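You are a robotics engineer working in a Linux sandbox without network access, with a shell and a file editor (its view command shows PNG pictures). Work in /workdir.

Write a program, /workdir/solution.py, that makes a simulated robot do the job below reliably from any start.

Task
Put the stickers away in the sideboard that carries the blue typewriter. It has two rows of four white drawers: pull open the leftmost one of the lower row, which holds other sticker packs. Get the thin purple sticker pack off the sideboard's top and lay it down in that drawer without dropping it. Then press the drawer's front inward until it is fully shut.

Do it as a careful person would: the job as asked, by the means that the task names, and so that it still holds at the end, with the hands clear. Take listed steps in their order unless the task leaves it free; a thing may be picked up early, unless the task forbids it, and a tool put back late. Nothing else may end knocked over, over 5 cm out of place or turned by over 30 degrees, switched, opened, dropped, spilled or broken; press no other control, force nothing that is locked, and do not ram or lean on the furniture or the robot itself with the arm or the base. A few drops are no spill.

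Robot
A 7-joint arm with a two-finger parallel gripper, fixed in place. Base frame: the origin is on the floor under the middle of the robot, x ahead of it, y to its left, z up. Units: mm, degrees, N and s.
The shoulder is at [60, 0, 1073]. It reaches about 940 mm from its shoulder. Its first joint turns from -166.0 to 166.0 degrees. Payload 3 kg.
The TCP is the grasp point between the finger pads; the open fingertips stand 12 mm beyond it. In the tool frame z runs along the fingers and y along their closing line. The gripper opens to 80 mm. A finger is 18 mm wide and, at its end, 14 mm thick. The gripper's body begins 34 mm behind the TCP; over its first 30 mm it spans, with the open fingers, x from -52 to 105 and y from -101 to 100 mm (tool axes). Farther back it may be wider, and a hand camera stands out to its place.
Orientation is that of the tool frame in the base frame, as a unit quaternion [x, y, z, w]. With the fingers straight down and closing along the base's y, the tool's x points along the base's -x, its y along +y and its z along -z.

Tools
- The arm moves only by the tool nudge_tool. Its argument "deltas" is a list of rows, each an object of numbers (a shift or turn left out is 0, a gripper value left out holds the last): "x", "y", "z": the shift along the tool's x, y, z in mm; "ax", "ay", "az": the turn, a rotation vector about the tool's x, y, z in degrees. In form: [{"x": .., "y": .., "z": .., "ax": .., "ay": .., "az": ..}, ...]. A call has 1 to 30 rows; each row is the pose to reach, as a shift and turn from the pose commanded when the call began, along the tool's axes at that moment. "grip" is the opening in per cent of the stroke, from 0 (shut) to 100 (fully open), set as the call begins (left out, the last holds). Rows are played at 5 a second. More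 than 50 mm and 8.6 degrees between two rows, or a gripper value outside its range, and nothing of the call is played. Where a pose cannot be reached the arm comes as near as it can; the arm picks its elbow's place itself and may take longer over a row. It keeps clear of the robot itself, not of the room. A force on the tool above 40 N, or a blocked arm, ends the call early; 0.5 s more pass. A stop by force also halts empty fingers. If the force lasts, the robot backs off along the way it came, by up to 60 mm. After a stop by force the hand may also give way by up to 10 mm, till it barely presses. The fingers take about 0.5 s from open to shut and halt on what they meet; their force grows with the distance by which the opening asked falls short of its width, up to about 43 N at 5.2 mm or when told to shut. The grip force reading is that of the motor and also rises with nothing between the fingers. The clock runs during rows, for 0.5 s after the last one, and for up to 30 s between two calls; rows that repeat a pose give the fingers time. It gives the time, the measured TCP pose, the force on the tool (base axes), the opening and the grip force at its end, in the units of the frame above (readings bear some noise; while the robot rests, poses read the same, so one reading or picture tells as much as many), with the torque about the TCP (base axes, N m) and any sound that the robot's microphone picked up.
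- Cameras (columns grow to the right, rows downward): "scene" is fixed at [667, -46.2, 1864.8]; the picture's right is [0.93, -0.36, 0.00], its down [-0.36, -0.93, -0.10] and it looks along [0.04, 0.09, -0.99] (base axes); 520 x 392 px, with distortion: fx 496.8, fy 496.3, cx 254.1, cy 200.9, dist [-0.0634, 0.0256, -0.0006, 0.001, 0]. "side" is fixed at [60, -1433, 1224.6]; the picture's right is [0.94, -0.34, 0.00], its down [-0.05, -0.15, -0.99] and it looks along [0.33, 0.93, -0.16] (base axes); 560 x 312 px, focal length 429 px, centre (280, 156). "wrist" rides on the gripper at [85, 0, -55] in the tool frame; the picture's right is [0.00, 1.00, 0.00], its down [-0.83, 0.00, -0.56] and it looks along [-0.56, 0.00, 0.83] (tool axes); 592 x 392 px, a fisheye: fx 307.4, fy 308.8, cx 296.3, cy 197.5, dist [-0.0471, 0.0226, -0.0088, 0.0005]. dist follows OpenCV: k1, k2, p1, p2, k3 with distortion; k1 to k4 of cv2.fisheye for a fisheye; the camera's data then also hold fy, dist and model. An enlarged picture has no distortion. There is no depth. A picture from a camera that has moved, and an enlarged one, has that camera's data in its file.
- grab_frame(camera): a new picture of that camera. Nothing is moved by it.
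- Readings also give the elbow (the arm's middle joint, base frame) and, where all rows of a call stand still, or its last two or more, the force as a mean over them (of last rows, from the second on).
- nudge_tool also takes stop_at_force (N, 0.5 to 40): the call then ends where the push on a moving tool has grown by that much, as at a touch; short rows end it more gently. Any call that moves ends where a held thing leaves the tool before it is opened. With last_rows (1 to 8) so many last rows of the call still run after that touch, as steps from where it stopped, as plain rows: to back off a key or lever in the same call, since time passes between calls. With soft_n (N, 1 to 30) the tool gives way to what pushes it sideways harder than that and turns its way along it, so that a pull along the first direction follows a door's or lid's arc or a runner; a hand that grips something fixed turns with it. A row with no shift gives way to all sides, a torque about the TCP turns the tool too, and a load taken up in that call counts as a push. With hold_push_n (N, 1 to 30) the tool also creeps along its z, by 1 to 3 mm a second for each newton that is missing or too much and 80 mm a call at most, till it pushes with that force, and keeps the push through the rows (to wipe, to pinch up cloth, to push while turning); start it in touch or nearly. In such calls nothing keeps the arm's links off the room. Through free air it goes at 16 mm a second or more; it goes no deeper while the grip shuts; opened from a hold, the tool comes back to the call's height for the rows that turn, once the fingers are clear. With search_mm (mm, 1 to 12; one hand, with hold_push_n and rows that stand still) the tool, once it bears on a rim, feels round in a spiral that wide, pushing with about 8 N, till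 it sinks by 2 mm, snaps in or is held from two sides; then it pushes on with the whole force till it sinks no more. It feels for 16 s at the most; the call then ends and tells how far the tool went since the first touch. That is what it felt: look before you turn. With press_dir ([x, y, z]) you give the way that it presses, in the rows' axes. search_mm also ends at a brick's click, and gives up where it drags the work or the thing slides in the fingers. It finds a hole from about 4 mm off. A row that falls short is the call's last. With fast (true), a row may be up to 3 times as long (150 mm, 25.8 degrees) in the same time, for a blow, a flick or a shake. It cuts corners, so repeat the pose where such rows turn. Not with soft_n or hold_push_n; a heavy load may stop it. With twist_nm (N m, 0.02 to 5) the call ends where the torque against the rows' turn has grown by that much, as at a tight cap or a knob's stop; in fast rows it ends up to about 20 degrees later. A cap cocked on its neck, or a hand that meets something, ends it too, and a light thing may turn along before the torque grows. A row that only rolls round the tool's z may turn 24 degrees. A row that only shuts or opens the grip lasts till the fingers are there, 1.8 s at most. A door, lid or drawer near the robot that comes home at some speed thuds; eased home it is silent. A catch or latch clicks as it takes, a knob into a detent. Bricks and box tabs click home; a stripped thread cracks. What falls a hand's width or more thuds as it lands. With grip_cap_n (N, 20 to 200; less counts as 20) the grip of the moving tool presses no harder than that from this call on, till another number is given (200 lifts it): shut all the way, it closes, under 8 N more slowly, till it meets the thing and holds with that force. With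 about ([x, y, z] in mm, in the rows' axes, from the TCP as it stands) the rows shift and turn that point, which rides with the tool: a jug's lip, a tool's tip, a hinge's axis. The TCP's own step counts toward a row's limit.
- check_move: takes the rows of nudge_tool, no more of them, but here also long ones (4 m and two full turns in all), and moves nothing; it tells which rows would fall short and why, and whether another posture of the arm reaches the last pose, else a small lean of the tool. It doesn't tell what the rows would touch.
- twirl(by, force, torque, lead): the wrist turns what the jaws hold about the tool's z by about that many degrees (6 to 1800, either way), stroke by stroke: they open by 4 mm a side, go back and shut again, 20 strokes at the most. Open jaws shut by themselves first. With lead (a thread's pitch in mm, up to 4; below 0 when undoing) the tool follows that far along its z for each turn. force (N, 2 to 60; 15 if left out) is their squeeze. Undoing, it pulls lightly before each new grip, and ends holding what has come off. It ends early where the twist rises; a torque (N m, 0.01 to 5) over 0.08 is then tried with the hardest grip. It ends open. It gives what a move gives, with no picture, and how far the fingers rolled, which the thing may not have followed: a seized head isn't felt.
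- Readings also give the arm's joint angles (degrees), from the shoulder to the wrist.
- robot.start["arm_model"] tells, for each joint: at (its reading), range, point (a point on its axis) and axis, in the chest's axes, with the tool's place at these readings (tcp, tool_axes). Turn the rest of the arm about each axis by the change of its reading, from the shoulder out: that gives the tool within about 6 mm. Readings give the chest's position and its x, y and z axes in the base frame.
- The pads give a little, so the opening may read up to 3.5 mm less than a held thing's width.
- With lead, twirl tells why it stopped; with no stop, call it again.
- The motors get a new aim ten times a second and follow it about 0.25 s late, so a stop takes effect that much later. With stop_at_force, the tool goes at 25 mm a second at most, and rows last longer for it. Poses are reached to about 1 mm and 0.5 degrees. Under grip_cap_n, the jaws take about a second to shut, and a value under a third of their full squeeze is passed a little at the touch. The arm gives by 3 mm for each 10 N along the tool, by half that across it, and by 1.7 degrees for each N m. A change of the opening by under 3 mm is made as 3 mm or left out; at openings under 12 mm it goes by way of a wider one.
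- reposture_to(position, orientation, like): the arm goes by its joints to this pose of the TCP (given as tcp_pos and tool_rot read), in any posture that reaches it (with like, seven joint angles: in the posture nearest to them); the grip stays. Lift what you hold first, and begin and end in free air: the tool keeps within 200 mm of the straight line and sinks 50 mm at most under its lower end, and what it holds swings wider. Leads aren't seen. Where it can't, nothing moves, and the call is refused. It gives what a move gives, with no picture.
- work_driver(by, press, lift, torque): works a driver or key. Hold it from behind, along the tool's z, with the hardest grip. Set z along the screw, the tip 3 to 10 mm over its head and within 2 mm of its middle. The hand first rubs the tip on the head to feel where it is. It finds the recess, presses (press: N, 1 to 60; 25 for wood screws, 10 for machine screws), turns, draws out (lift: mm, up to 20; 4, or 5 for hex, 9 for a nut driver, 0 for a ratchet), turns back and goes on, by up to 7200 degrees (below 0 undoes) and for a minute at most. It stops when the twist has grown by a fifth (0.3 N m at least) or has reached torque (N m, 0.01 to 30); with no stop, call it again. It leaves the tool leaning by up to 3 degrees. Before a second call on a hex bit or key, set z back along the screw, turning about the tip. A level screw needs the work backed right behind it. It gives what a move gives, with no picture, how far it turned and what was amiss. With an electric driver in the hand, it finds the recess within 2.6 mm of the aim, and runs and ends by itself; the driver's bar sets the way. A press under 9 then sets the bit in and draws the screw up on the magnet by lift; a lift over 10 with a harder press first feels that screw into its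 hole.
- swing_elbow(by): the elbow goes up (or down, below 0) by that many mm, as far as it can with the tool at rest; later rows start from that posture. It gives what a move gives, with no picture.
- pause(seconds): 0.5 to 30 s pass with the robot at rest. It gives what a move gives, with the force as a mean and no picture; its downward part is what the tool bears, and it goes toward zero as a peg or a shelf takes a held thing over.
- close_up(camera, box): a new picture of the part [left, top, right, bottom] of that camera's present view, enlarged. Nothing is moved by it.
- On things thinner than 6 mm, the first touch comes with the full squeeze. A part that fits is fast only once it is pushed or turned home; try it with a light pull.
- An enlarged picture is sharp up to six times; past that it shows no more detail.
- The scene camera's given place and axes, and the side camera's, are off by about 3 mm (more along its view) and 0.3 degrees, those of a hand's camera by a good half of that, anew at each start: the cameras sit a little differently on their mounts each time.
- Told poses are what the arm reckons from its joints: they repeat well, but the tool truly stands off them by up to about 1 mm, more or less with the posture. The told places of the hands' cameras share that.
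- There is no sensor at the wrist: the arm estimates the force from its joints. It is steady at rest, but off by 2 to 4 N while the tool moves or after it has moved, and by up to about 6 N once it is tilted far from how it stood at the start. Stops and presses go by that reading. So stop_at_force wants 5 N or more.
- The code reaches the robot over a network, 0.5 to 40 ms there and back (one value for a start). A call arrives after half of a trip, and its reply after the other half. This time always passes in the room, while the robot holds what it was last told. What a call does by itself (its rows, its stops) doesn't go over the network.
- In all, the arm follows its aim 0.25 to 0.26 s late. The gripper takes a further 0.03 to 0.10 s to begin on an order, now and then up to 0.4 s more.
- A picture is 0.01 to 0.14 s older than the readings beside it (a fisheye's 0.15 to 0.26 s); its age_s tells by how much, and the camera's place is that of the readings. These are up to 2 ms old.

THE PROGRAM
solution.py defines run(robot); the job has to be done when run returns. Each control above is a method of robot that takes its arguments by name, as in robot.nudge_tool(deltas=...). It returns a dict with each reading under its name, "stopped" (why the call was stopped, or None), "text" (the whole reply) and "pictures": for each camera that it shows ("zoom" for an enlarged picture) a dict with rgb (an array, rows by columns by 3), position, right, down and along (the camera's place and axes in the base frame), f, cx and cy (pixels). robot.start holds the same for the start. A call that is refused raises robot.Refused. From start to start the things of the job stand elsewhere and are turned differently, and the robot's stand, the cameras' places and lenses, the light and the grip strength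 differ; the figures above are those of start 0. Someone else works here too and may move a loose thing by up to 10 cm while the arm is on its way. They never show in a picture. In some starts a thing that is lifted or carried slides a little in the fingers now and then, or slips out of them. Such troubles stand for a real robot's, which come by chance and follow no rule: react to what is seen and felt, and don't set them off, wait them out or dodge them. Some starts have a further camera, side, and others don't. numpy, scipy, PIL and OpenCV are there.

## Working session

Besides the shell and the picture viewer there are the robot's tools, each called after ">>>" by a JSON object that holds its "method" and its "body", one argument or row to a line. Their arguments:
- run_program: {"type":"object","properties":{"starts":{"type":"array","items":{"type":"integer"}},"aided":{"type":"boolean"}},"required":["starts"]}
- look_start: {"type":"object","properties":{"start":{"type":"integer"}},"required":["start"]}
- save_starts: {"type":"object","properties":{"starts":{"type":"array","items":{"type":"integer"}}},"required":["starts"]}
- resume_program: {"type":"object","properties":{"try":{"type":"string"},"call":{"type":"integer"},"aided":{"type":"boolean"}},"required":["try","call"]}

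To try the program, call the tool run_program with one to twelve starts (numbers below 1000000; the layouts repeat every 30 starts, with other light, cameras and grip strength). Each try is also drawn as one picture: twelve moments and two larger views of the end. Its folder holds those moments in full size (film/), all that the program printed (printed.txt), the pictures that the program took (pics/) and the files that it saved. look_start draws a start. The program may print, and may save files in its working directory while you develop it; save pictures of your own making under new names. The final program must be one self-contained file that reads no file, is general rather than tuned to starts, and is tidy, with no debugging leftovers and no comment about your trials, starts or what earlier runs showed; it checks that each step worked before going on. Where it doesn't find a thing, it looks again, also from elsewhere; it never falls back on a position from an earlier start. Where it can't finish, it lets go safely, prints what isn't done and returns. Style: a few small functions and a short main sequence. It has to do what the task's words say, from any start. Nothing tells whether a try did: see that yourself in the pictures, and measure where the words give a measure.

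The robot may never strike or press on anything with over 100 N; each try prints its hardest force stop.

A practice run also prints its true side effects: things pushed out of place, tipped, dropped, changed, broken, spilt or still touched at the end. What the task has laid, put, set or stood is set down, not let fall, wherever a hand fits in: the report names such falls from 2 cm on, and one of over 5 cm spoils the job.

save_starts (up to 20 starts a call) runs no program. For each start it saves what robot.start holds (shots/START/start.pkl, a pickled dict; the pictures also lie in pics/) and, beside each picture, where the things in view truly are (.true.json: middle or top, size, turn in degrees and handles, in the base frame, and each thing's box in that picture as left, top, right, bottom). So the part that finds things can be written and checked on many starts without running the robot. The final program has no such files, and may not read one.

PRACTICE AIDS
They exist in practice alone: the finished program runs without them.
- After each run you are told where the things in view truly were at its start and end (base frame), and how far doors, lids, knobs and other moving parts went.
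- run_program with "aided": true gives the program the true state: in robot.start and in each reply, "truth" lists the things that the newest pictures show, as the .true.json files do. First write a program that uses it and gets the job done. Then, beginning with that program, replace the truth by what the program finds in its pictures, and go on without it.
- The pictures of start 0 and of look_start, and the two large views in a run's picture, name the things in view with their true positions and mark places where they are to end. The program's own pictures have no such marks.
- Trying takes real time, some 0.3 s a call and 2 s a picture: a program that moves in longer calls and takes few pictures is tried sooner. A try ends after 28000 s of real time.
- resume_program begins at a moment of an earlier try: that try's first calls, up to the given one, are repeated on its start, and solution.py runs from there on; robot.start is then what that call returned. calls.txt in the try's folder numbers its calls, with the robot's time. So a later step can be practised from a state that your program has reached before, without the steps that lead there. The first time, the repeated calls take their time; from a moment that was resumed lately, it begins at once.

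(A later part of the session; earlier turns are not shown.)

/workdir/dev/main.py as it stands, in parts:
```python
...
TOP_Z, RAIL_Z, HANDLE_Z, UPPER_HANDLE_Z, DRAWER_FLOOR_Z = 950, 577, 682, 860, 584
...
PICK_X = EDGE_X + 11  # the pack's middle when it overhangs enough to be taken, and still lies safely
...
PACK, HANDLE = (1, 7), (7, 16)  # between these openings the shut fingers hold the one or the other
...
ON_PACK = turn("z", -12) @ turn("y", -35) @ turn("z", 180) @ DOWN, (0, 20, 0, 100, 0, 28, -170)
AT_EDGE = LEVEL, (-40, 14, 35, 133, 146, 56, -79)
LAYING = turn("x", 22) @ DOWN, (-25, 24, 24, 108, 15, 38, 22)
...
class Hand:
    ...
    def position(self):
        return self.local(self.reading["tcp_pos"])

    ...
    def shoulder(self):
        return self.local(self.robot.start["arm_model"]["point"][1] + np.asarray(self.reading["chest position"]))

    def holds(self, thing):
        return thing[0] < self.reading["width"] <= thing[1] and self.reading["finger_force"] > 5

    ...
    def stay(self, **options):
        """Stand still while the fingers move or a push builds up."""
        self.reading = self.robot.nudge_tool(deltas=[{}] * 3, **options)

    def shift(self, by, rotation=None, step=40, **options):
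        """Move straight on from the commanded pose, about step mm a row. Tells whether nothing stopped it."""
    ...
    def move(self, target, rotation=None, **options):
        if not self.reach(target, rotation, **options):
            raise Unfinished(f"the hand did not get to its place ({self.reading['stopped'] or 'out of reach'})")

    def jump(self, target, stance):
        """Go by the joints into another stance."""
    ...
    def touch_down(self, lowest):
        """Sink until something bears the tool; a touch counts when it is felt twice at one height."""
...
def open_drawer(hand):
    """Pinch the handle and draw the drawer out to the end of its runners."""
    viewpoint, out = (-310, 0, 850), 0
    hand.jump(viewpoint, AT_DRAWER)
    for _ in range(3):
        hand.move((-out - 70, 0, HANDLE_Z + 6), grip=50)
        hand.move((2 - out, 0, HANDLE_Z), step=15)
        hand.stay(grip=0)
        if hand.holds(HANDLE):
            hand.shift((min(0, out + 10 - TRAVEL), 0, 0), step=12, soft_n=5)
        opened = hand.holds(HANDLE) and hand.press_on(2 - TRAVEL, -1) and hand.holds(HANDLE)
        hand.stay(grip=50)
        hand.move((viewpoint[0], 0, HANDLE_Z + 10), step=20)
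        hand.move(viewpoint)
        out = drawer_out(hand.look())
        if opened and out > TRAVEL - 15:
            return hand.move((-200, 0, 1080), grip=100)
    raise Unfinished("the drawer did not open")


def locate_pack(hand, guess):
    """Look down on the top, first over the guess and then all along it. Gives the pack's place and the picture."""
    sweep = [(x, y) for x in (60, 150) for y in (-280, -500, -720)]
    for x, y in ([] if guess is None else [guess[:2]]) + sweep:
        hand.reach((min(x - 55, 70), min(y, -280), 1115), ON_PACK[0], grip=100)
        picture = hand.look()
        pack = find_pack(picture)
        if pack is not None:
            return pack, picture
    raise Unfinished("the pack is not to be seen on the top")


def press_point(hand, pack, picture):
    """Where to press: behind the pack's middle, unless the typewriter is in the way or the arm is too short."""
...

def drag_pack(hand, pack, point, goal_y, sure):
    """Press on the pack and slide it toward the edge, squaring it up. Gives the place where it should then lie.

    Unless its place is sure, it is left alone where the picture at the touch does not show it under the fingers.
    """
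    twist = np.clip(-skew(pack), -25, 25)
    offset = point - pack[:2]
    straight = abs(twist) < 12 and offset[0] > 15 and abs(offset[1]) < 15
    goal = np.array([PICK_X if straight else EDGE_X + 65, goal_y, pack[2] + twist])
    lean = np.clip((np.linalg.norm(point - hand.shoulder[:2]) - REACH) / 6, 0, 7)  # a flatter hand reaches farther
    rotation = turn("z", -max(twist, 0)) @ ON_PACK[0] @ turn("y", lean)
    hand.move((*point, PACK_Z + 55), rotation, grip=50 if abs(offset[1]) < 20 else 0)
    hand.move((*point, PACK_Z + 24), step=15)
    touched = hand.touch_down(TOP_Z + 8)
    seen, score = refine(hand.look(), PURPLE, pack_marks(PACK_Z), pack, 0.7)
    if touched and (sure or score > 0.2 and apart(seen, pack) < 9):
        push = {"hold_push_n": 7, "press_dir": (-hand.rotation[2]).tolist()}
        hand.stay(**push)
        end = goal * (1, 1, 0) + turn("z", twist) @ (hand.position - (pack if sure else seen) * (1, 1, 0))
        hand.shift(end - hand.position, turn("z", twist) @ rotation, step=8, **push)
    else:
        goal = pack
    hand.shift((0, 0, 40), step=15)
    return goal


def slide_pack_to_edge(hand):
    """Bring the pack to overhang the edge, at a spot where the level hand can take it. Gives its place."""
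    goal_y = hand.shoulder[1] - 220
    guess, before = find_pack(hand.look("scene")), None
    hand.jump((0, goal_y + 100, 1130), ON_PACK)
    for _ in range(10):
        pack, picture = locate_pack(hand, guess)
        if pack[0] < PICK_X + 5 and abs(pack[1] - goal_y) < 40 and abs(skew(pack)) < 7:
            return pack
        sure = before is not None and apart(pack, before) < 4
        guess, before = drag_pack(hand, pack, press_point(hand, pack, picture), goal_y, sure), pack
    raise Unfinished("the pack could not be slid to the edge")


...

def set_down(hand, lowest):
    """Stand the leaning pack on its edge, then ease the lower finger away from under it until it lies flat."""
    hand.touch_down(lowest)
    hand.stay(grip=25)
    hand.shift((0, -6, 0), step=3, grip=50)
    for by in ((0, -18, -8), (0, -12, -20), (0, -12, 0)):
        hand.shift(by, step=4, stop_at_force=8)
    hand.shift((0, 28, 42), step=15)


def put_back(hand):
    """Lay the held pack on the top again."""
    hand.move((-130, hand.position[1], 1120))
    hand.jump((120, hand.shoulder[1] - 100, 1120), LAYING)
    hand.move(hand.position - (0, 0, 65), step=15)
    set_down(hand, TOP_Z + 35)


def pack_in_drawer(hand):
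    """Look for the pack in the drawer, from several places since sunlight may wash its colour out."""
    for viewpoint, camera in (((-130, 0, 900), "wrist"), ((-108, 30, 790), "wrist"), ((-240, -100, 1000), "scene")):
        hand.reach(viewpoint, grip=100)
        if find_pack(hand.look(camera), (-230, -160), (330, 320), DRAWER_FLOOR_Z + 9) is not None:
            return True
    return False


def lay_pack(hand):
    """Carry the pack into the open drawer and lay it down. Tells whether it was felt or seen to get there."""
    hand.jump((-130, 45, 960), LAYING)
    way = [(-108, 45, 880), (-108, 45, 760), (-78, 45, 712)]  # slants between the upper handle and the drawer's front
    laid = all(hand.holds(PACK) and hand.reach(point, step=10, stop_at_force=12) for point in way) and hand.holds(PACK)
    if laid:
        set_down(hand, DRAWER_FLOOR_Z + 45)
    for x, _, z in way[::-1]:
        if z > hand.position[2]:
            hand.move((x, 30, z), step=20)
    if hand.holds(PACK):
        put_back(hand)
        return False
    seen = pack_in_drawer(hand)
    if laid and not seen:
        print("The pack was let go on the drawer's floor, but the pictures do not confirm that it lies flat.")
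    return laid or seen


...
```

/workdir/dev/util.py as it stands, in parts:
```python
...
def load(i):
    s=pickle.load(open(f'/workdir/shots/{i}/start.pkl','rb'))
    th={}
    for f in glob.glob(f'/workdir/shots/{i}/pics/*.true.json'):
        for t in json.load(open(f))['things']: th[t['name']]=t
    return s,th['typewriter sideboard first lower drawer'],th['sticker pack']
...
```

>>> {"method": "run_program", "body": {
  "starts": [10,26]
}}

```text
start 10: the program ran to its end; ended at 98 s after 73 calls; force stops 1, the hardest at 40 N; side effects: stickers s7 is still touched; picture: runs/017_start10/film.png
truly, at the start (base frame, mm): typewriter sideboard first lower drawer middle [414.0, 872.0, 635.0], slid to 0.0 (shut 0.0, open 260.0); sticker pack middle [739.0, 548.0, 952.0], turned 40.0 degrees
truly, at the end (base frame, mm): typewriter sideboard first lower drawer middle [231.0, 688.0, 635.0], slid to 260.0 (shut 0.0, open 260.0); sticker pack middle [184.0, 705.0, 1092.0], turned 135.0 degrees; typewriter sideboard first lower drawer top [259.0, 716.0, 584.0], turned -45.0 degrees; space bar middle [340.0, 849.0, 984.0], slid to -0.0 (shut 0.0, open 8.0); letter b key middle [361.0, 855.0, 992.0], slid to -0.0 (shut 0.0, open 9.0); letter v key middle [345.0, 871.0, 992.0], slid to -0.0 (shut 0.0, open 9.0); letter n key middle [377.0, 839.0, 992.0], slid to -0.0 (shut 0.0, open 9.0); letter c key middle [329.0, 887.0, 992.0], slid to -0.0 (shut 0.0, open 9.0); letter m key middle [393.0, 823.0, 992.0], slid to -0.0 (shut 0.0, open 9.0); letter x key middle [313.0, 903.0, 992.0], slid to -0.0 (shut 0.0, open 9.0); letter z key middle [298.0, 918.0, 992.0], slid to -0.0 (shut 0.0, open 9.0); letter g key middle [368.0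, 878.0, 1001.0], slid to -0.0 (shut 0.0, open 9.0); letter h key middle [384.0, 862.0, 1001.0], slid to -0.0 (shut 0.0, open 9.0); letter f key middle [352.0, 894.0, 1001.0], slid to -0.0 (shut 0.0, open 9.0); letter j key middle [400.0, 846.0, 1001.0], slid to -0.0 (shut 0.0, open 9.0); letter d key middle [336.0, 909.0, 1001.0], slid to -0.0 (shut 0.0, open 9.0)
truly, parts that move: typewriter sideboard first lower drawer slides from 0 (shut) to 260 (open) mm: 0 at the start, 0 to 260 on the way, 260 at the end; space bar slides from 0 (shut) to 8 (open) mm: -0 at the start, -0 to -0 on the way, -0 at the end; letter m key slides from 0 (shut) to 9 (open) mm: -0 at the start, -0 to -0 on the way, -0 at the end; letter n key slides from 0 (shut) to 9 (open) mm: -0 at the start, -0 to -0 on the way, -0 at the end; letter b key slides from 0 (shut) to 9 (open) mm: -0 at the start, -0 to -0 on the way, -0 at the end; letter v key slides from 0 (shut) to 9 (open) mm: -0 at the start, -0 to -0 on the way, -0 at the end; letter c key slides from 0 (shut) to 9 (open) mm: -0 at the start, -0 to -0 on the way, -0 at the end; letter k key slides from 0 (shut) to 9 (open) mm: -0 at the start, -0 to -0 on the way, -0 at the end
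The hand could not be brought clear: it found no way there; nothing moved
Stopped because it found no way there; nothing moved. Not done: stow pack, shut drawer

start 26: the program ran to its end; ended at 264 s after 163 calls; force stops 0; side effects: none; picture: runs/017_start26/film.png
truly, at the start (base frame, mm): typewriter sideboard first lower drawer middle [810.0, 273.0, 635.0], slid to 0.0 (shut 0.0, open 260.0); sticker pack middle [810.0, -175.0, 952.0], turned -5.0 degrees
truly, at the end (base frame, mm): typewriter sideboard first lower drawer middle [810.0, 273.0, 635.0], slid to -0.0 (shut 0.0, open 260.0); sticker pack middle [840.0, 332.0, 592.0], turned -89.0 degrees; typewriter sideboard first upper drawer middle [810.0, 273.0, 813.0], slid to 0.0 (shut 0.0, open 260.0); space bar middle [741.0, 310.0, 984.0], slid to -0.0 (shut 0.0, open 8.0); letter n key middle [760.0, 276.0, 992.0], slid to -0.0 (shut 0.0, open 9.0); letter m key middle [760.0, 254.0, 992.0], slid to -0.0 (shut 0.0, open 9.0); letter b key middle [760.0, 299.0, 992.0], slid to -0.0 (shut 0.0, open 9.0); letter v key middle [760.0, 321.0, 992.0], slid to -0.0 (shut 0.0, open 9.0); letter c key middle [760.0, 344.0, 992.0], slid to -0.0 (shut 0.0, open 9.0); letter x key middle [760.0, 366.0, 992.0], slid to -0.0 (shut 0.0, open 9.0); letter j key middle [781.0, 265.0, 1001.0], slid to -0.0 (shut 0.0, open 9.0); letter z key middle [760.0, 389.0, 992.0], slid to -0.0 (shut 0.0, open 9.0); letter h key middle [781.0, 287.0, 1001.0], slid to -0.0 (shut 0.0, open 9.0); letter k key middle [781.0, 242.0, 1001.0], slid to -0.0 (shut 0.0, open 9.0); letter g key middle [781.0, 310.0, 1001.0], slid to -0.0 (shut 0.0, open 9.0); letter l key middle [781.0, 220.0, 1001.0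], slid to -0.0 (shut 0.0, open 9.0)
truly, parts that move: typewriter sideboard first lower drawer slides from 0 (shut) to 260 (open) mm: 0 at the start, 0 to 260 on the way, -0 at the end; space bar slides from 0 (shut) to 8 (open) mm: -0 at the start, -0 to -0 on the way, -0 at the end; letter m key slides from 0 (shut) to 9 (open) mm: -0 at the start, -0 to -0 on the way, -0 at the end; letter n key slides from 0 (shut) to 9 (open) mm: -0 at the start, -0 to -0 on the way, -0 at the end; letter b key slides from 0 (shut) to 9 (open) mm: -0 at the start, -0 to -0 on the way, -0 at the end; letter v key slides from 0 (shut) to 9 (open) mm: -0 at the start, -0 to -0 on the way, -0 at the end; letter c key slides from 0 (shut) to 9 (open) mm: -0 at the start, -0 to -0 on the way, -0 at the end; letter k key slides from 0 (shut) to 9 (open) mm: -0 at the start, -0 to -0 on the way, -0 at the end
```

```bash
cd /workdir; sed -n '/look scene/,$p' runs/017_start10/log.txt | tail -n +22 | sed 's/stow_pack\///; s/slide_pack_to_edge\///' | cut -c1-200; tail -8 runs/017_start10/calls.txt | cut -c1-300; echo; grep -n "put_back" runs/017_start26/log.txt | cut -c1-170;  grep "find_pack" runs/017_start26/log.txt
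```

```text
18 look scene
   = find_pack [ 153.6 -463.2  355.2]
19 jump t 34.6 [   0.2 -493.5 1130.2] F [1.6 2.  0.2] w 79.7 0.0 [34, 14, 2, 104, -4, 27, -175] 
20 jump/stay t 35.7 [   0.2 -493.  1130. ] F [1.3 2.1 0. ] w 79.7 0.0 [34, 14, 2, 104, -4, 27, -175] 
21 locate_pack/locate_pack t 37.0 [  69.6 -463.4 1114.9] F [1.  0.9 1.2] w 79.7 0.1 [37, 27, 1, 88, -8, 31, -169] 
22 locate_pack/locate_pack/look wrist
   = find_pack [ 151.9 -464.   355.2]
CM 0 900 every row is in reach
CM 0 910 would fall short: row 1 (row 1: the arm is stretched; short by 4.0 mm and 0.0 degrees; no clear posture reaches the last pose from here)
CM 0 920 would fall short: row 1 (row 1: the arm is stretched; short by 21.0 mm and 0.0 degrees; no clear posture reaches the last pose from here)
CM 0 930 would fall short: row 1 (row 1: the arm is stretched; short by 35.0 mm and 0.0 degrees; no clear posture reaches the last pose from here)
CM 7 900 every row is in reach
CM 7 910 every row is in reach
CM 7 920 every row is in reach
CM 7 930 would fall short: row 1 (row 1: the arm is stretched; short by 15.0 mm and 0.0 degrees; no clear posture reaches the last pose from here)
   = press_point [ 130.2 -459.6]
23 drag_pack t 38.8 [ 130.7 -459.2 1010.5] F [1.8 1.  0.8] w 39.7 0.0 [40, 45, -2, 72, -12, 28, -160] 
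24 drag_pack t 40.3 [ 130.4 -460.   978.9] F [1.2 0.6 2.7] w 39.7 0.0 [40, 48, -2, 73, -12, 25, -159] 
25 drag_pack/touch_down t 42.4 [ 130.2 -460.   965.5] F [2.2 0.9 2.1] w 39.7 0.0 [40, 48, -2, 74, -13, 24, -158] stopped in row 8: the force on the tool changed by as much a
26 drag_pack/touch_down t 43.4 [ 130.1 -460.   965.5] F [1.9 0.8 2.2] w 39.7 0.0 [40, 48, -2, 74, -13, 24, -158] stopped in row 3: the force on the tool changed by as much a
27 drag_pack/look wrist
28 drag_pack t 45.0 [ 130.8 -460.  1005.4] F [1.2 0.8 0.4] w 39.7 0.0 [40, 46, -1, 73, -13, 27, -158] 
29 locate_pack/locate_pack t 46.7 [  69.4 -464.5 1115.1] F [ 0.8 -0.1  0.9] w 79.7 0.1 [33, 27, 6, 87, -11, 32, -168] 
30 locate_pack/locate_pack/look wrist
   = find_pack [ 176.3 -512.   355.2]
   = press_point [ 148.9 -502.9]
31 drag_pack t 48.5 [ 149.1 -502.2 1010.2] F [ 0.8 -0.4 -0.7] w 39.7 0.0 [36, 50, 0, 66, -12, 26, -162] 
32 drag_pack t 50.0 [ 149.1 -503.5  978.4] F [1.  1.1 0.9] w 39.7 0.0 [36, 52, 0, 66, -13, 23, -161] 
33 drag_pack/touch_down t 51.7 [ 149.2 -503.4  970.3] F [1.7 0.6 1.9] w 39.7 0.3 [36, 53, 0, 66, -14, 22, -161] stopped in row 6: the force on the tool changed by as much a
34 drag_pack/touch_down t 53.0 [ 149.3 -503.3  970.3] F [2.3 0.9 1.3] w 39.7 0.0 [36, 53, 0, 67, -14, 22, -160] stopped in row 4: the force on the tool changed by as much a
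35 drag_pack/look wrist
     refine [ 176.3 -511.5  354.5] 0.67
36 drag_pack/stay t 54.1 [ 149.4 -503.3  970.2] F [-1.3  1.1  8.7] w 39.7 0.1 [36, 53, 0, 66, -14, 22, -160] 
37 drag_pack t 58.2 [  57.4 -586.7  970.3] F [1.9 2.2 6.1] w 40.0 0.5 [18, 39, 12, 93, -14, 10, -174] 
38 drag_pack t 59.7 [  57.  -587.2 1006.9] F [ 2.3 -0.3  0.5] w 39.7 0.0 [17, 36, 14, 92, -14, 14, -175] 
39 locate_pack/locate_pack t 61.2 [  30.1 -592.8 1115.5] F [1.1 0.6 2. ] w 79.7 0.1 [11, 26, 20, 91, -10, 30, -179] 
40 locate_pack/locate_pack/look wrist
   = find_pack [  85.5 -593.    -0.3]
   = press_point [ 105.8 -592.5]
41 drag_pack t 63.0 [ 105.5 -592.7 1009.8] F [1.8 0.6 0.8] w 39.7 0.2 [19, 46, 14, 73, -14, 27, -176] 
42 drag_pack t 64.5 [ 106.  -591.9  979. ] F [ 1.2 -0.1  1.7] w 39.7 0.1 [20, 48, 14, 74, -15, 24, -175] 
43 drag_pack/touch_down t 66.4 [ 106.1 -592.   970.4] F [1.5 0.2 2. ] w 39.7 0.0 [20, 49, 14, 74, -16, 23, -175] stopped in row 7: the force on the tool changed by as much a
44 drag_pack/touch_down t 67.5 [ 106.2 -591.9  970.5] F [2.  0.1 2.6] w 39.7 0.0 [19, 49, 14, 74, -16, 24, -175] stopped in row 3: the force on the tool changed by as much a
45 drag_pack/look wrist
     refine [  85.  -592.5   -0.3] 0.39
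46 drag_pack/stay t 68.7 [ 106.3 -591.9  970.4] F [2.4 0.1 6.1] w 39.7 0.0 [20, 49, 14, 74, -16, 23, -175] 
47 drag_pack t 71.0 [  53.4 -592.6  970.4] F [4.6 0.4 7.2] w 39.7 0.2 [15, 39, 15, 91, -16, 16, -174] 
48 drag_pack t 72.5 [  53.1 -592.6 1006.6] F [ 1.1 -0.4  0.4] w 39.7 0.0 [14, 36, 17, 90, -16, 20, -175] 
49 locate_pack/locate_pack t 74.2 [ -23.9 -592.8 1115.7] F [ 1.5  1.1 -0.7] w 79.7 0.1 [3, 17, 26, 105, -7, 26, -182] 
50 locate_pack/locate_pack/look wrist
   = find_pack [  32.  -593.5  360. ]
51 pick_pack/jump t 78.6 [ -70.  -593.9 1020.1] F [2.6 0.6 0.9] w 79.7 0.1 [-11, 21, 33, 122, 148, 50, -80] 
52 pick_pack/jump/stay t 79.7 [ -70.  -593.7 1020.1] F [2.7 0.7 0.9] w 79.7 0.1 [-11, 21, 33, 122, 148, 50, -80] 
53 pick_pack/look wrist
   = find_pack [  38.  -595.5  359.3]
54 pick_pack t 81.1 [ -45.1 -593.2  952.6] F [ 1.5 -0.1  1.8] w 32.3 0.0 [-7, 33, 30, 117, 148, 53, -87] 
55 pick_pack t 83.4 [   3.6 -593.5  953.4] F [1.7 0.4 1.6] w 32.3 0.0 [-3, 39, 29, 106, 149, 48, -87] 
56 pick_pack/stay t 84.7 [   3.6 -593.5  953.4] F [1.7 0.6 1.6] w 5.1 33.8 [-3, 39, 29, 106, 148, 48, -87] 
57 pick_pack t 86.2 [   3.4 -593.2  973. ] F [ 3.8 -1.1 -0.4] w 5.1 34.2 [-3, 36, 30, 106, 149, 46, -86] 
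58 pick_pack t 88.1 [-109.6 -593.9 1010. ] F [ 3.  -0.1  0.9] w 5.1 34.3 [-12, 16, 31, 130, 147, 55, -79] 
59 lay_pack/jump t 92.0 [-130.5   45.2  960.1] F [ 1.4 -1.3 -0.6] w 5.1 33.8 [58, 33, 22, 96, 10, 42, 25] 
60 lay_pack/jump/stay t 93.1 [-130.4   45.   960. ] F [ 1.5 -1.3 -0.7] w 5.1 33.9 [58, 33, 22, 96, 10, 42, 25] 
61 lay_pack t 94.6 [-107.7   29.4  880. ] F [ 2.7  0.6 -0.3] w 5.1 34.1 [58, 42, 21, 93, 9, 37, 21] 
62 lay_pack/put_back t 96.9 [-130.9   29.7 1120.2] F [ 1.  -0.8 -0.5] w 5.1 34.2 [55, 23, 24, 87, 11, 61, 28] 
64 let_go/put_back t 98.0 [-129.7   29.4 1120.1] F [ 0.7  0.  -0.3] w 5.1 34.2 [55, 23, 24, 86, 11, 61, 28] 
64 84.7 s nudge_tool
65 86.2 s nudge_tool
66 88.1 s nudge_tool
67 92.0 s reposture_to
68 93.1 s nudge_tool
69 94.6 s nudge_tool
70 96.9 s nudge_tool
71 98.0 s nudge_tool

63:44 stow_pack/lay_pack/put_back t 72.2 [-130.    29.5 1119.8] F [-0.5  1.7  0.1] w 5.0 32.9 [25, -6, 3, 121, 24, 56, 16] 
64:45 stow_pack/lay_pack/put_back/jump t 74.9 [ 120.3 -372.7 1119.9] F [-0.3  1.3 -0.3] w 5.0 33.4 [-22, 40, 14, 56, 13, 90, -11] 
65:46 stow_pack/lay_pack/put_back/jump/stay t 76.0 [ 120.3 -372.2 1120.2] F [-0.   1.3 -0.1] w 5.0 32.5 [-22, 40, 14, 56, 13, 90, -11] 
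66:47 stow_pack/lay_pack/put_back t 77.9 [ 120.2 -371.8 1055.4] F [-0.1  0.7  0.2] w 5.0 32.9 [-22, 39, 14, 66, 14, 80, -14] 
67:48 stow_pack/lay_pack/put_back/set_down/touch_down t 81.7 [ 120.4 -371.9 1014.2] F [-0.6 -0.   2.1] w 5.0 33.2 [-22, 40, 13, 71, 14, 76, -16] stopped in row 16: the fo
68:49 stow_pack/lay_pack/put_back/set_down/touch_down t 82.7 [ 120.3 -371.8 1014.1] F [-0.   0.3  1.1] w 5.0 33.1 [-22, 40, 13, 71, 14, 76, -16] stopped in row 3: the for
69:50 stow_pack/lay_pack/put_back/set_down/stay t 84.0 [ 120.3 -371.8 1014.1] F [0.  0.  1.4] w 20.0 0.1 [-22, 40, 13, 71, 14, 76, -16] 
70:51 stow_pack/lay_pack/put_back/set_down t 85.5 [ 119.8 -378.1 1014. ] F [-0.6  0.7  1. ] w 40.0 0.1 [-23, 40, 13, 70, 14, 76, -16] 
71:52 stow_pack/lay_pack/put_back/set_down t 87.4 [ 120.3 -396.6 1005.8] F [-0.3  1.7  1.3] w 40.0 0.0 [-24, 41, 13, 69, 14, 76, -17] 
72:53 stow_pack/lay_pack/put_back/set_down t 89.5 [ 120.8 -408.5  985.7] F [0.1 1.1 2.1] w 40.0 0.0 [-24, 43, 12, 68, 13, 75, -19] 
73:54 stow_pack/lay_pack/put_back/set_down t 91.2 [ 120.5 -420.3  986.1] F [0.2 2.2 1.8] w 40.0 0.0 [-25, 44, 12, 67, 13, 76, -19] 
74:55 stow_pack/lay_pack/put_back/set_down t 92.9 [ 120.1 -392.3 1028.1] F [ 0.  -0.5  0.2] w 40.0 0.1 [-23, 40, 13, 67, 14, 79, -16] 
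   = find_pack [ 151.9 -440.6  354.8]
   = find_pack [ 154.  -446.1  355. ]
   = find_pack [  32.  -490.5  359.6]
   = find_pack [  33.  -491.5    0. ]
   = find_pack [ 120. -350.   90.]
   = find_pack [ 121.  -355.5   90.3]
   = find_pack [  86.8 -490.9  115.3]
   = find_pack [  86.8 -488.9  127.6]
   = find_pack [  86.  -489.   141.8]
   = find_pack [  85.4 -488.   154.4]
   = find_pack [  85.  -489.8  168.7]
   = find_pack [  32.5 -491.   179.7]
   = find_pack [  33.  -491.5  179.3]
   = find_pack [-79.   62.  270.8]
```

```bash
cd /workdir; sed -n 1,24p runs/017_start10/log.txt | cut -c1-220; grep -c . runs/017_start10/calls.txt; sed -n 1,40p runs/017_start10/calls.txt | tr '\n' ';'; grep -h "open_drawer" runs/011_start10/log.txt | cut -c1-200
```

```text
1 locate_sideboard/look wrist
2 locate_sideboard/look scene
     refine [308.6 768.2  44.8] 0.41
   = find_sideboard [308.6 768.2  44.8]
3 locate_sideboard/jump t 2.4 [-230.1  -29.6 1049.7] F [ 0.4 -0.6  1.9] w 80.0 0.0 [80, 4, 2, 121, -13, 44, 45] 
4 locate_sideboard/jump/stay t 3.5 [-230.1  -29.9 1049.8] F [ 0.4 -0.6  1.9] w 80.0 0.0 [80, 4, 2, 121, -13, 44, 45] 
5 locate_sideboard/look wrist
     refine [-2.7  3.7  0.1] 0.46
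   = find_sideboard [-2.7  3.7  0.1]
6 open_drawer/jump t 8.0 [-310.2    0.2  849.7] F [3.  0.5 0.9] w 80.0 0.0 [101, 26, 0, 135, -117, 66, -108] 
7 open_drawer/jump/stay t 9.1 [-310.1    0.1  849.7] F [3.  0.5 1. ] w 80.0 0.1 [101, 26, 0, 135, -117, 65, -107] 
8 open_drawer t 11.6 [-69.7  -0.7 688.4] F [2.5 0.4 1.4] w 40.0 0.1 [86, 67, -6, 84, -132, 50, -108] 
9 open_drawer t 13.5 [  1.5   0.8 682.5] F [1.6 0.1 2.1] w 40.0 0.0 [80, 78, -5, 63, -130, 42, -116] 
10 open_drawer/stay t 14.3 [  1.    0.6 681.3] F [1.6 0.9 2.1] w 11.8 33.7 [80, 78, -5, 63, -130, 42, -116] stopped in row 1: the force on the tool passed its limit at 
11 open_drawer t 19.4 [-242.3   -1.4  682.9] F [ 5.2 -2.9  4. ] w 11.8 19.5 [98, 56, -2, 112, -125, 67, -98] 
12 open_drawer/press_on t 24.4 [-264.3   -1.3  682.8] F [ 3.7 -0.3  0.9] w 11.8 20.5 [99, 55, -1, 115, -124, 68, -98] stopped in row 23: the force on the tool changed by as much 
13 open_drawer/stay t 25.7 [-264.3   -0.4  681.8] F [ 2.8 -0.6  1.9] w 39.7 0.0 [99, 55, -1, 115, -124, 68, -98] 
14 open_drawer t 27.2 [-310.5   -0.2  691.3] F [ 3.6 -1.6  1.1] w 39.7 0.1 [102, 52, 1, 121, -121, 72, -97] 
15 open_drawer t 28.9 [-309.3   -0.6  850.4] F [ 1.9  0.6 -0.1] w 39.7 0.2 [100, 26, 1, 135, -118, 66, -108] 
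16 open_drawer/look wrist
   = drawer_out 258.0
17 open_drawer t 31.2 [-200.4    0.8 1080. ] F [ 1.6 -0.2  1.5] w 79.7 0.0 [90, 5, -2, 126, -112, 45, -137] 
18 stow_pack/slide_pack_to_edge/look scene
   = find_pack [ 153.6 -463.2  355.2]
71
1 0.0 s grab_frame;2 0.0 s grab_frame;3 2.4 s reposture_to;4 3.5 s nudge_tool;5 3.5 s grab_frame;6 8.0 s reposture_to;7 9.1 s nudge_tool;8 11.6 s nudge_tool;9 13.5 s nudge_tool;10 14.3 s nudge_tool;11 19.4 s nudge_tool;12 24.4 s nudge_tool;13 25.7 s nudge_tool;14 27.2 s nudge_tool;15 28.9 s nudge_tool;16 28.9 s grab_frame;17 31.2 s nudge_tool;18 31.2 s grab_frame;19 34.6 s reposture_to;20 35.7 s nudge_tool;21 37.0 s nudge_tool;22 37.0 s grab_frame;23 37.1 s check_move;24 37.1 s check_move;25 37.1 s check_move;26 37.1 s check_move;27 37.1 s check_move;28 37.1 s check_move;29 37.1 s check_move;30 37.1 s check_move;31 38.8 s nudge_tool;32 40.3 s nudge_tool;33 42.4 s nudge_tool;34 43.4 s nudge_tool;35 43.4 s grab_frame;36 45.0 s nudge_tool;37 46.7 s nudge_tool;38 46.7 s grab_frame;39 48.5 s nudge_tool;40 50.0 s nudge_tool;6 open_drawer/jump t 7.8 [-310.2    0.4  849.6] F [3.  0.  1.5] w 80.0 0.0 [101, 26, 1, 135, -118, 65, -107] 
7 open_drawer/jump/stay t 8.9 [-309.6    0.4  850. ] F [2.8 0.1 0.5] w 80.0 0.1 [101, 26, 1, 135, -118, 65, -107] 
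8 open_drawer t 11.4 [-70.7  -1.4 687.8] F [2.6 0.1 2.2] w 40.0 0.1 [85, 67, -5, 84, -132, 51, -108] 
9 open_drawer t 13.3 [  2.3  -0.1 682.5] F [ 2.2 -0.8  1.7] w 40.0 0.1 [80, 78, -5, 62, -130, 42, -116] 
10 open_drawer/stay t 14.6 [  1.6  -0.1 681.1] F [-0.3  0.1  2.3] w 11.8 34.6 [80, 78, -5, 62, -130, 42, -116] 
11 open_drawer t 19.7 [-238.1   -1.3  680.8] F [ 5.8 -0.3  1.5] w 11.8 34.0 [97, 57, -2, 112, -126, 67, -98] 
12 open_drawer t 23.9 [-258.5   -1.5  681.2] F [ 2.1 -0.8  1.8] w 11.8 34.0 [98, 56, -1, 114, -125, 68, -98] stopped in row 19: the force on the tool changed by as much 
13 open_drawer/stay t 25.3 [-258.4   -1.3  680.3] F [ 3.1 -0.4  2. ] w 39.7 0.0 [98, 56, -1, 114, -125, 68, -98] 
14 open_drawer t 26.8 [-310.1    0.6  692.8] F [ 2.6 -0.8  0.6] w 39.7 0.1 [102, 52, 1, 121, -121, 72, -97] 
15 open_drawer t 28.5 [-309.3   -0.5  849.7] F [2.2 0.2 0.9] w 39.7 0.1 [100, 26, 2, 135, -118, 66, -108] 
16 open_drawer/look wrist
17 open_drawer t 30.8 [-199.4    0.4 1079.5] F [1.8 0.4 1. ] w 79.7 0.0 [90, 5, -2, 126, -112, 45, -136] 
```

```bash
cd /workdir; python - <<'E'
import glob,re,numpy as np
np.set_printoptions(precision=1,suppress=True,linewidth=160)
def parse(l):
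    a=re.findall(r'\[([^\]]*)\]',l);w=re.search(r' w (\S+) (\S+)',l)
    return np.array(a[0].split(),float),np.array(a[1].split(),float),float(w[2])
for d in sorted(glob.glob('runs/01[1237]_*')):
    L=[l for l in open(d+'/log.txt') if 'open_drawer' in l and ' t ' in l]
    k=[i for i,l in enumerate(L) if l.split()[1]=='open_drawer/stay']
    if not k: continue
    k=k[0];a,b,c=parse(L[k-1]),parse(L[k]),parse(L[k+1]);e=parse(L[k+2])
    print(d[5:].ljust(12),b[0],'dF',b[1]-a[1],'grip',b[2],'| pulled',c[0],c[1]-a[1],'end',e[0][0])
E
grep -l "passed its limit" runs/*/log.txt; python - <<'E'
import sys;sys.path.insert(0,'/workdir/dev')
from util import *
print(load(10)[1])
E
```

```text
011_start0   [  2.1  -0.  682.1] dF [-0.6 -1.3  1.3] grip 43.2 | pulled [-242.7    1.3  682.2] [-0.8  0.9  0.2] end -258.7
011_start10  [  1.6  -0.1 681.1] dF [-2.5  0.9  0.6] grip 34.6 | pulled [-238.1   -1.3  680.8] [ 3.6  0.5 -0.2] end -258.5
011_start14  [  2.3  -0.4 682. ] dF [-0.6 -0.3  0.2] grip 43.4 | pulled [-239.2   -0.4  682.1] [ 3.3 -2.2  1.6] end -257.8
011_start2   [  2.2  -0.  681.6] dF [-0.3  0.  -0.1] grip 31.1 | pulled [-242.1   -0.4  681.6] [2.9 0.  0.5] end -257.8
011_start24  [  2.3   1.  681.8] dF [0.2 0.3 0.7] grip 29.3 | pulled [-244.5    0.5  681.8] [ 1.  -1.4 -0.9] end -258.0
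011_start27  [  2.1   0.1 681.6] dF [-1.4  0.9  1. ] grip 41.6 | pulled [-238.7   -0.4  681.7] [ 1.6 -1.2 -0.7] end -245.2
011_start4   [  2.1   0.5 682.1] dF [0.3 0.  1.1] grip 20.3 | pulled [-238.6   -0.5  681.8] [ 1.9 -1.9 -0.1] end -258.4
011_start8   [  1.9   0.3 681.8] dF [-0.8 -0.7 -0.3] grip 35.0 | pulled [-242.9   -1.4  682. ] [ 3.4 -2.1 -0.9] end -258.0
012_start11  [  2.4   0.9 681.6] dF [-0.1 -0.1 -0.2] grip 29.3 | pulled [-243.9    0.7  681.5] [4.8 0.3 0.5] end -257.7
012_start12  [  2.7   0.3 680.9] dF [ 0.5  2.  -1.8] grip 41.6 | pulled [-239.7    0.1  681. ] [ 2.2 -3.1  1.1] end -257.4
012_start13  [  1.9  -0.6 681.9] dF [ 0.  -0.2  3.1] grip 42.8 | pulled [-242.6   -1.   682.1] [2.1 0.3 0.4] end -257.9
012_start14  [  2.2  -0.3 682.1] dF [-0.2  0.4  0.5] grip 43.9 | pulled [-240.8   -0.7  682.4] [3.7 0.2 1.1] end -258.2
012_start27  [  2.2   0.1 681.7] dF [ 0.1 -0.6 -0.6] grip 41.6 | pulled [-240.9   -0.5  681.6] [ 4.3 -1.7  0.2] end -257.9
012_start3   [  1.4   0.4 682.2] dF [-0.4  0.1  1.2] grip 31.6 | pulled [-243.5    0.3  682.3] [ 3.8 -1.3 -0.3] end -258.6
012_start5   [  1.9   0.1 681.9] dF [0.5 0.2 2.7] grip 33.4 | pulled [-243.     0.   682.2] [ 3.  -1.3  0.2] end -257.9
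012_start6   [  2.5  -0.8 682.1] dF [0.  0.1 1.1] grip 26.9 | pulled [-241.4   -0.3  682.1] [ 2.2 -2.5  1.1] end -257.9
012_start7   [  1.3   0.9 681. ] dF [-0.6 -0.6  0.4] grip 36.6 | pulled [-240.4    0.8  681.2] [ 0.6 -3.9  0.2] end -256.0
012_start9   [  2.   -0.5 682.4] dF [-0.3  0.7  2.2] grip 35.0 | pulled [-244.2   -1.   682.1] [1.4 0.2 1.2] end -258.0
013_start14  [  1.8  -0.3 682.4] dF [-0.1  0.2  0.3] grip 44.2 | pulled [-242.4   -0.6  682.2] [ 1.4 -2.9  0. ] end -258.5
013_start15  [  2.3   0.2 681.4] dF [ 0.  -0.7  1.5] grip 43.3 | pulled [-243.6    0.5  681.4] [ 3.1 -0.6  2.3] end -257.7
013_start16  [  1.5   0.5 681.4] dF [-0.6  0.  -0.2] grip 29.0 | pulled [-243.5   -0.   681.3] [ 1.9 -1.   0.8] end -258.3
013_start17  [  2.2   0.5 681.6] dF [-0.8  0.7 -1. ] grip 29.6 | pulled [-243.8    0.1  681.5] [ 1.9 -1.6 -1.4] end -257.6
013_start18  [  1.5   0.3 680.9] dF [-0.9  0.2 -0.8] grip 24.1 | pulled [-240.3   -0.6  681. ] [ 6.  -2.3 -0.2] end -258.8
013_start20  [  1.1   0.2 681.6] dF [-0.1 -0.3  0.5] grip 41.0 | pulled [-242.9   -0.8  681.8] [ 4.4 -1.   0. ] end -258.9
013_start21  [  2.2  -0.4 681.6] dF [-1.3 -0.3  0.8] grip 40.8 | pulled [-239.2   -1.2  681.8] [ 0.7 -1.3 -0.4] end -258.0
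013_start22  [  1.9  -0.3 681.6] dF [-0.3 -0.2  0.1] grip 37.6 | pulled [-242.5   -0.4  681.6] [ 3.  -1.9  0.3] end -258.4
013_start23  [  1.8   0.6 681. ] dF [-2.8  0.3  1.2] grip 35.5 | pulled [-238.3   -0.   681.3] [ 0.8 -3.3  3.1] end -240.2
013_start25  [  1.9  -0.6 682. ] dF [ 0.   0.  -0.5] grip 37.0 | pulled [-243.5   -0.1  682.1] [ 3.7 -0.7 -1.3] end -258.1
013_start26  [  1.4  -0.5 682.7] dF [-0.2  0.1  1.2] grip 32.8 | pulled [-245.2   -0.1  682.3] [ 0.9 -1.6  0.2] end -258.8
013_start28  [  2.1   0.8 681.4] dF [-0.4  1.4 -0.5] grip 30.8 | pulled [-239.1    0.   681.7] [ 4.1 -2.3 -0.2] end -258.0
017_start10  [  1.    0.6 681.3] dF [0.  0.8 0. ] grip 33.7 | pulled [-242.3   -1.4  682.9] [ 3.6 -3.   1.9] end -264.3
017_start26  [  2.5   0.4 682.2] dF [-0.2 -0.3  0. ] grip 33.2 | pulled [-244.5    0.4  681.6] [ 1. -1.  0.] end -257.6
runs/010_start1/log.txt
runs/017_start10/log.txt
{'name': 'typewriter sideboard first lower drawer', 'centre': [414.0, 872.0, 635.0], 'handles': [[307.0, 765.0, 682.0]], 'moves': 'slides', 'axis': [-0.71, -0.71, 0.0], 'now': 0.0, 'shut_open': [0.0, 260.0], 'box': [114, 174, 220, 191]}
```

```bash
cd /workdir/dev; python - <<'E'
s=open('main.py').read()
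s=s.replace('''        hand.stay(grip=0)
        if hand.holds(HANDLE):''','''        hand.stay(grip=0, grip_cap_n=40)  # capped jaws shut slowly, without a jolt
        if hand.holds(HANDLE):''')
s=s.replace('''def locate_pack(hand, guess):''','''def pick_y(hand):
    """Where along the edge the level hand has room to take the pack."""
    return hand.shoulder[1] - 220


def locate_pack(hand, guess):''')
s=s.replace('def drag_pack(hand, pack, point, goal_y, sure):','def drag_pack(hand, pack, point, sure):')
s=s.replace('EDGE_X + 65, goal_y, pack[2]','EDGE_X + 65, pick_y(hand), pack[2]')
s=s.replace('''    """Bring the pack to overhang the edge, at a spot where the level hand can take it. Gives its place."""
    goal_y = hand.shoulder[1] - 220
''','''    """Bring the pack to overhang the edge, lying square to it. Gives its place."""
''')
s=s.replace('hand.jump((0, goal_y + 100, 1130), ON_PACK)','hand.jump((0, pick_y(hand) + 100, 1130), ON_PACK)')
s=s.replace('abs(pack[1] - goal_y) < 40','abs(pack[1] - pick_y(hand)) < 40')
s=s.replace('press_point(hand, pack, picture), goal_y, sure)','press_point(hand, pack, picture), sure)')
a=s.index('def set_down(');b=s.index('def pack_in_drawer')
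s=s[:a]+'''def put_back(hand):
    """Lay the held pack on the top again, the way it was taken."""
    x, y, z = PICK_X - 28, pick_y(hand), TOP_Z + 3
    hand.move((-130, hand.position[1], 1000))
    hand.jump((-110, y, 1010), AT_EDGE)
    hand.move((x, y, z + 20), step=25)
    hand.move((x, y, z), step=8)
    hand.stay(grip=40)
    hand.move((-70, y, z), step=15)


def set_down(hand):
    """Stand the leaning pack on its edge, then ease the lower finger away from under it until it lies flat."""
    hand.touch_down(DRAWER_FLOOR_Z + 45)
    hand.stay(grip=25)
    hand.shift((0, -6, 0), step=3, grip=50)
    for by in ((0, -18, -8), (0, -12, -20), (0, -12, 0)):
        hand.shift(by, step=4, stop_at_force=8)
    hand.shift((0, 28, 42), step=15)


'''+s[b:]
s=s.replace('set_down(hand, DRAWER_FLOOR_Z + 45)','set_down(hand)')
open('main.py','w').write(s)
E
grep -n goal_y main.py; cat > h1.py <<'E'

# harness: force one put_back
_lay=lay_pack;_k=[0]
def lay_pack(hand):
    _k[0]+=1
    if _k[0]==1:
        hand.jump((-130, 45, 960), LAYING);hand.move((-108,30,880));put_back(hand);return False
    return _lay(hand)
E
cat main.py log.py h1.py > ../solution.py
```

```text
(no output)
```

>>> {"method": "run_program", "body": {
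  "starts": [10,33]
}}

```text
start 10: the program ran to its end; ended at 185 s after 100 calls; force stops 0; side effects: none; picture: runs/018_start10/film.png
truly, at the start (base frame, mm): typewriter sideboard first lower drawer middle [414.0, 872.0, 635.0], slid to 0.0 (shut 0.0, open 260.0); sticker pack middle [739.0, 548.0, 952.0], turned 40.0 degrees
truly, at the end (base frame, mm): typewriter sideboard first lower drawer middle [414.0, 872.0, 635.0], slid to -0.0 (shut 0.0, open 260.0); sticker pack middle [391.0, 941.0, 592.0], turned 137.0 degrees; typewriter sideboard first upper drawer middle [414.0, 872.0, 813.0], slid to 0.0 (shut 0.0, open 260.0); space bar middle [340.0, 849.0, 984.0], slid to -0.0 (shut 0.0, open 8.0); letter n key middle [377.0, 839.0, 992.0], slid to -0.0 (shut 0.0, open 9.0); letter b key middle [361.0, 855.0, 992.0], slid to -0.0 (shut 0.0, open 9.0); letter m key middle [393.0, 823.0, 992.0], slid to -0.0 (shut 0.0, open 9.0); letter v key middle [345.0, 871.0, 992.0], slid to -0.0 (shut 0.0, open 9.0); letter c key middle [329.0, 887.0, 992.0], slid to -0.0 (shut 0.0, open 9.0); letter x key middle [313.0, 903.0, 992.0], slid to -0.0 (shut 0.0, open 9.0); letter z key middle [298.0, 918.0, 992.0], slid to -0.0 (shut 0.0, open 9.0); letter h key middle [384.0, 862.0, 1001.0], slid to -0.0 (shut 0.0, open 9.0); letter j key middle [400.0, 846.0, 1001.0], slid to -0.0 (shut 0.0, open 9.0); letter g key middle [368.0, 878.0, 1001.0], slid to -0.0 (shut 0.0, open 9.0); letter k key middle [416.0, 830.0, 1001.0], slid to -0.0 (shut 0.0, open 9.0); letter f key middle [352.0, 894.0, 1001.0], slid to -0.0 (shut 0.0, open 9.0)
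truly, parts that move: typewriter sideboard first lower drawer slides from 0 (shut) to 260 (open) mm: 0 at the start, 0 to 260 on the way, -0 at the end; space bar slides from 0 (shut) to 8 (open) mm: -0 at the start, -0 to -0 on the way, -0 at the end; letter m key slides from 0 (shut) to 9 (open) mm: -0 at the start, -0 to -0 on the way, -0 at the end; letter n key slides from 0 (shut) to 9 (open) mm: -0 at the start, -0 to -0 on the way, -0 at the end; letter b key slides from 0 (shut) to 9 (open) mm: -0 at the start, -0 to -0 on the way, -0 at the end; letter v key slides from 0 (shut) to 9 (open) mm: -0 at the start, -0 to -0 on the way, -0 at the end; letter c key slides from 0 (shut) to 9 (open) mm: -0 at the start, -0 to -0 on the way, -0 at the end; letter k key slides from 0 (shut) to 9 (open) mm: -0 at the start, -0 to -0 on the way, -0 at the end

start 33: the program ran to its end; ended at 198 s after 110 calls; force stops 0; side effects: none; picture: runs/018_start33/film.png
truly, at the start (base frame, mm): typewriter sideboard first lower drawer middle [860.0, 373.0, 635.0], slid to 0.0 (shut 0.0, open 260.0); sticker pack middle [860.0, -25.0, 952.0], turned -5.0 degrees
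truly, at the end (base frame, mm): typewriter sideboard first lower drawer middle [860.0, 373.0, 635.0], slid to -0.0 (shut 0.0, open 260.0); sticker pack middle [900.0, 426.0, 592.0], turned 85.0 degrees; typewriter sideboard first upper drawer middle [860.0, 373.0, 813.0], slid to 0.0 (shut 0.0, open 260.0); space bar middle [791.0, 410.0, 984.0], slid to -0.0 (shut 0.0, open 8.0); letter n key middle [810.0, 376.0, 992.0], slid to -0.0 (shut 0.0, open 9.0); letter m key middle [810.0, 354.0, 992.0], slid to -0.0 (shut 0.0, open 9.0); letter b key middle [810.0, 399.0, 992.0], slid to -0.0 (shut 0.0, open 9.0); letter v key middle [810.0, 421.0, 992.0], slid to -0.0 (shut 0.0, open 9.0); letter c key middle [810.0, 444.0, 992.0], slid to -0.0 (shut 0.0, open 9.0); letter x key middle [810.0, 466.0, 992.0], slid to -0.0 (shut 0.0, open 9.0); letter z key middle [810.0, 489.0, 992.0], slid to -0.0 (shut 0.0, open 9.0); letter j key middle [831.0, 365.0, 1001.0], slid to -0.0 (shut 0.0, open 9.0); letter h key middle [831.0, 387.0, 1001.0], slid to -0.0 (shut 0.0, open 9.0); letter k key middle [831.0, 342.0, 1001.0], slid to -0.0 (shut 0.0, open 9.0); letter g key middle [831.0, 410.0, 1001.0], slid to -0.0 (shut 0.0, open 9.0); letter l key middle [831.0, 320.0, 1001.0], slid to -0.0 (shut 0.0, open 9.0)
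truly, parts that move: typewriter sideboard first lower drawer slides from 0 (shut) to 260 (open) mm: 0 at the start, 0 to 260 on the way, -0 at the end; space bar slides from 0 (shut) to 8 (open) mm: -0 at the start, -0 to -0 on the way, -0 at the end; letter m key slides from 0 (shut) to 9 (open) mm: -0 at the start, -0 to -0 on the way, -0 at the end; letter n key slides from 0 (shut) to 9 (open) mm: -0 at the start, -0 to -0 on the way, -0 at the end; letter b key slides from 0 (shut) to 9 (open) mm: -0 at the start, -0 to -0 on the way, -0 at the end; letter v key slides from 0 (shut) to 9 (open) mm: -0 at the start, -0 to -0 on the way, -0 at the end; letter c key slides from 0 (shut) to 9 (open) mm: -0 at the start, -0 to -0 on the way, -0 at the end; letter k key slides from 0 (shut) to 9 (open) mm: -0 at the start, -0 to -0 on the way, -0 at the end
```

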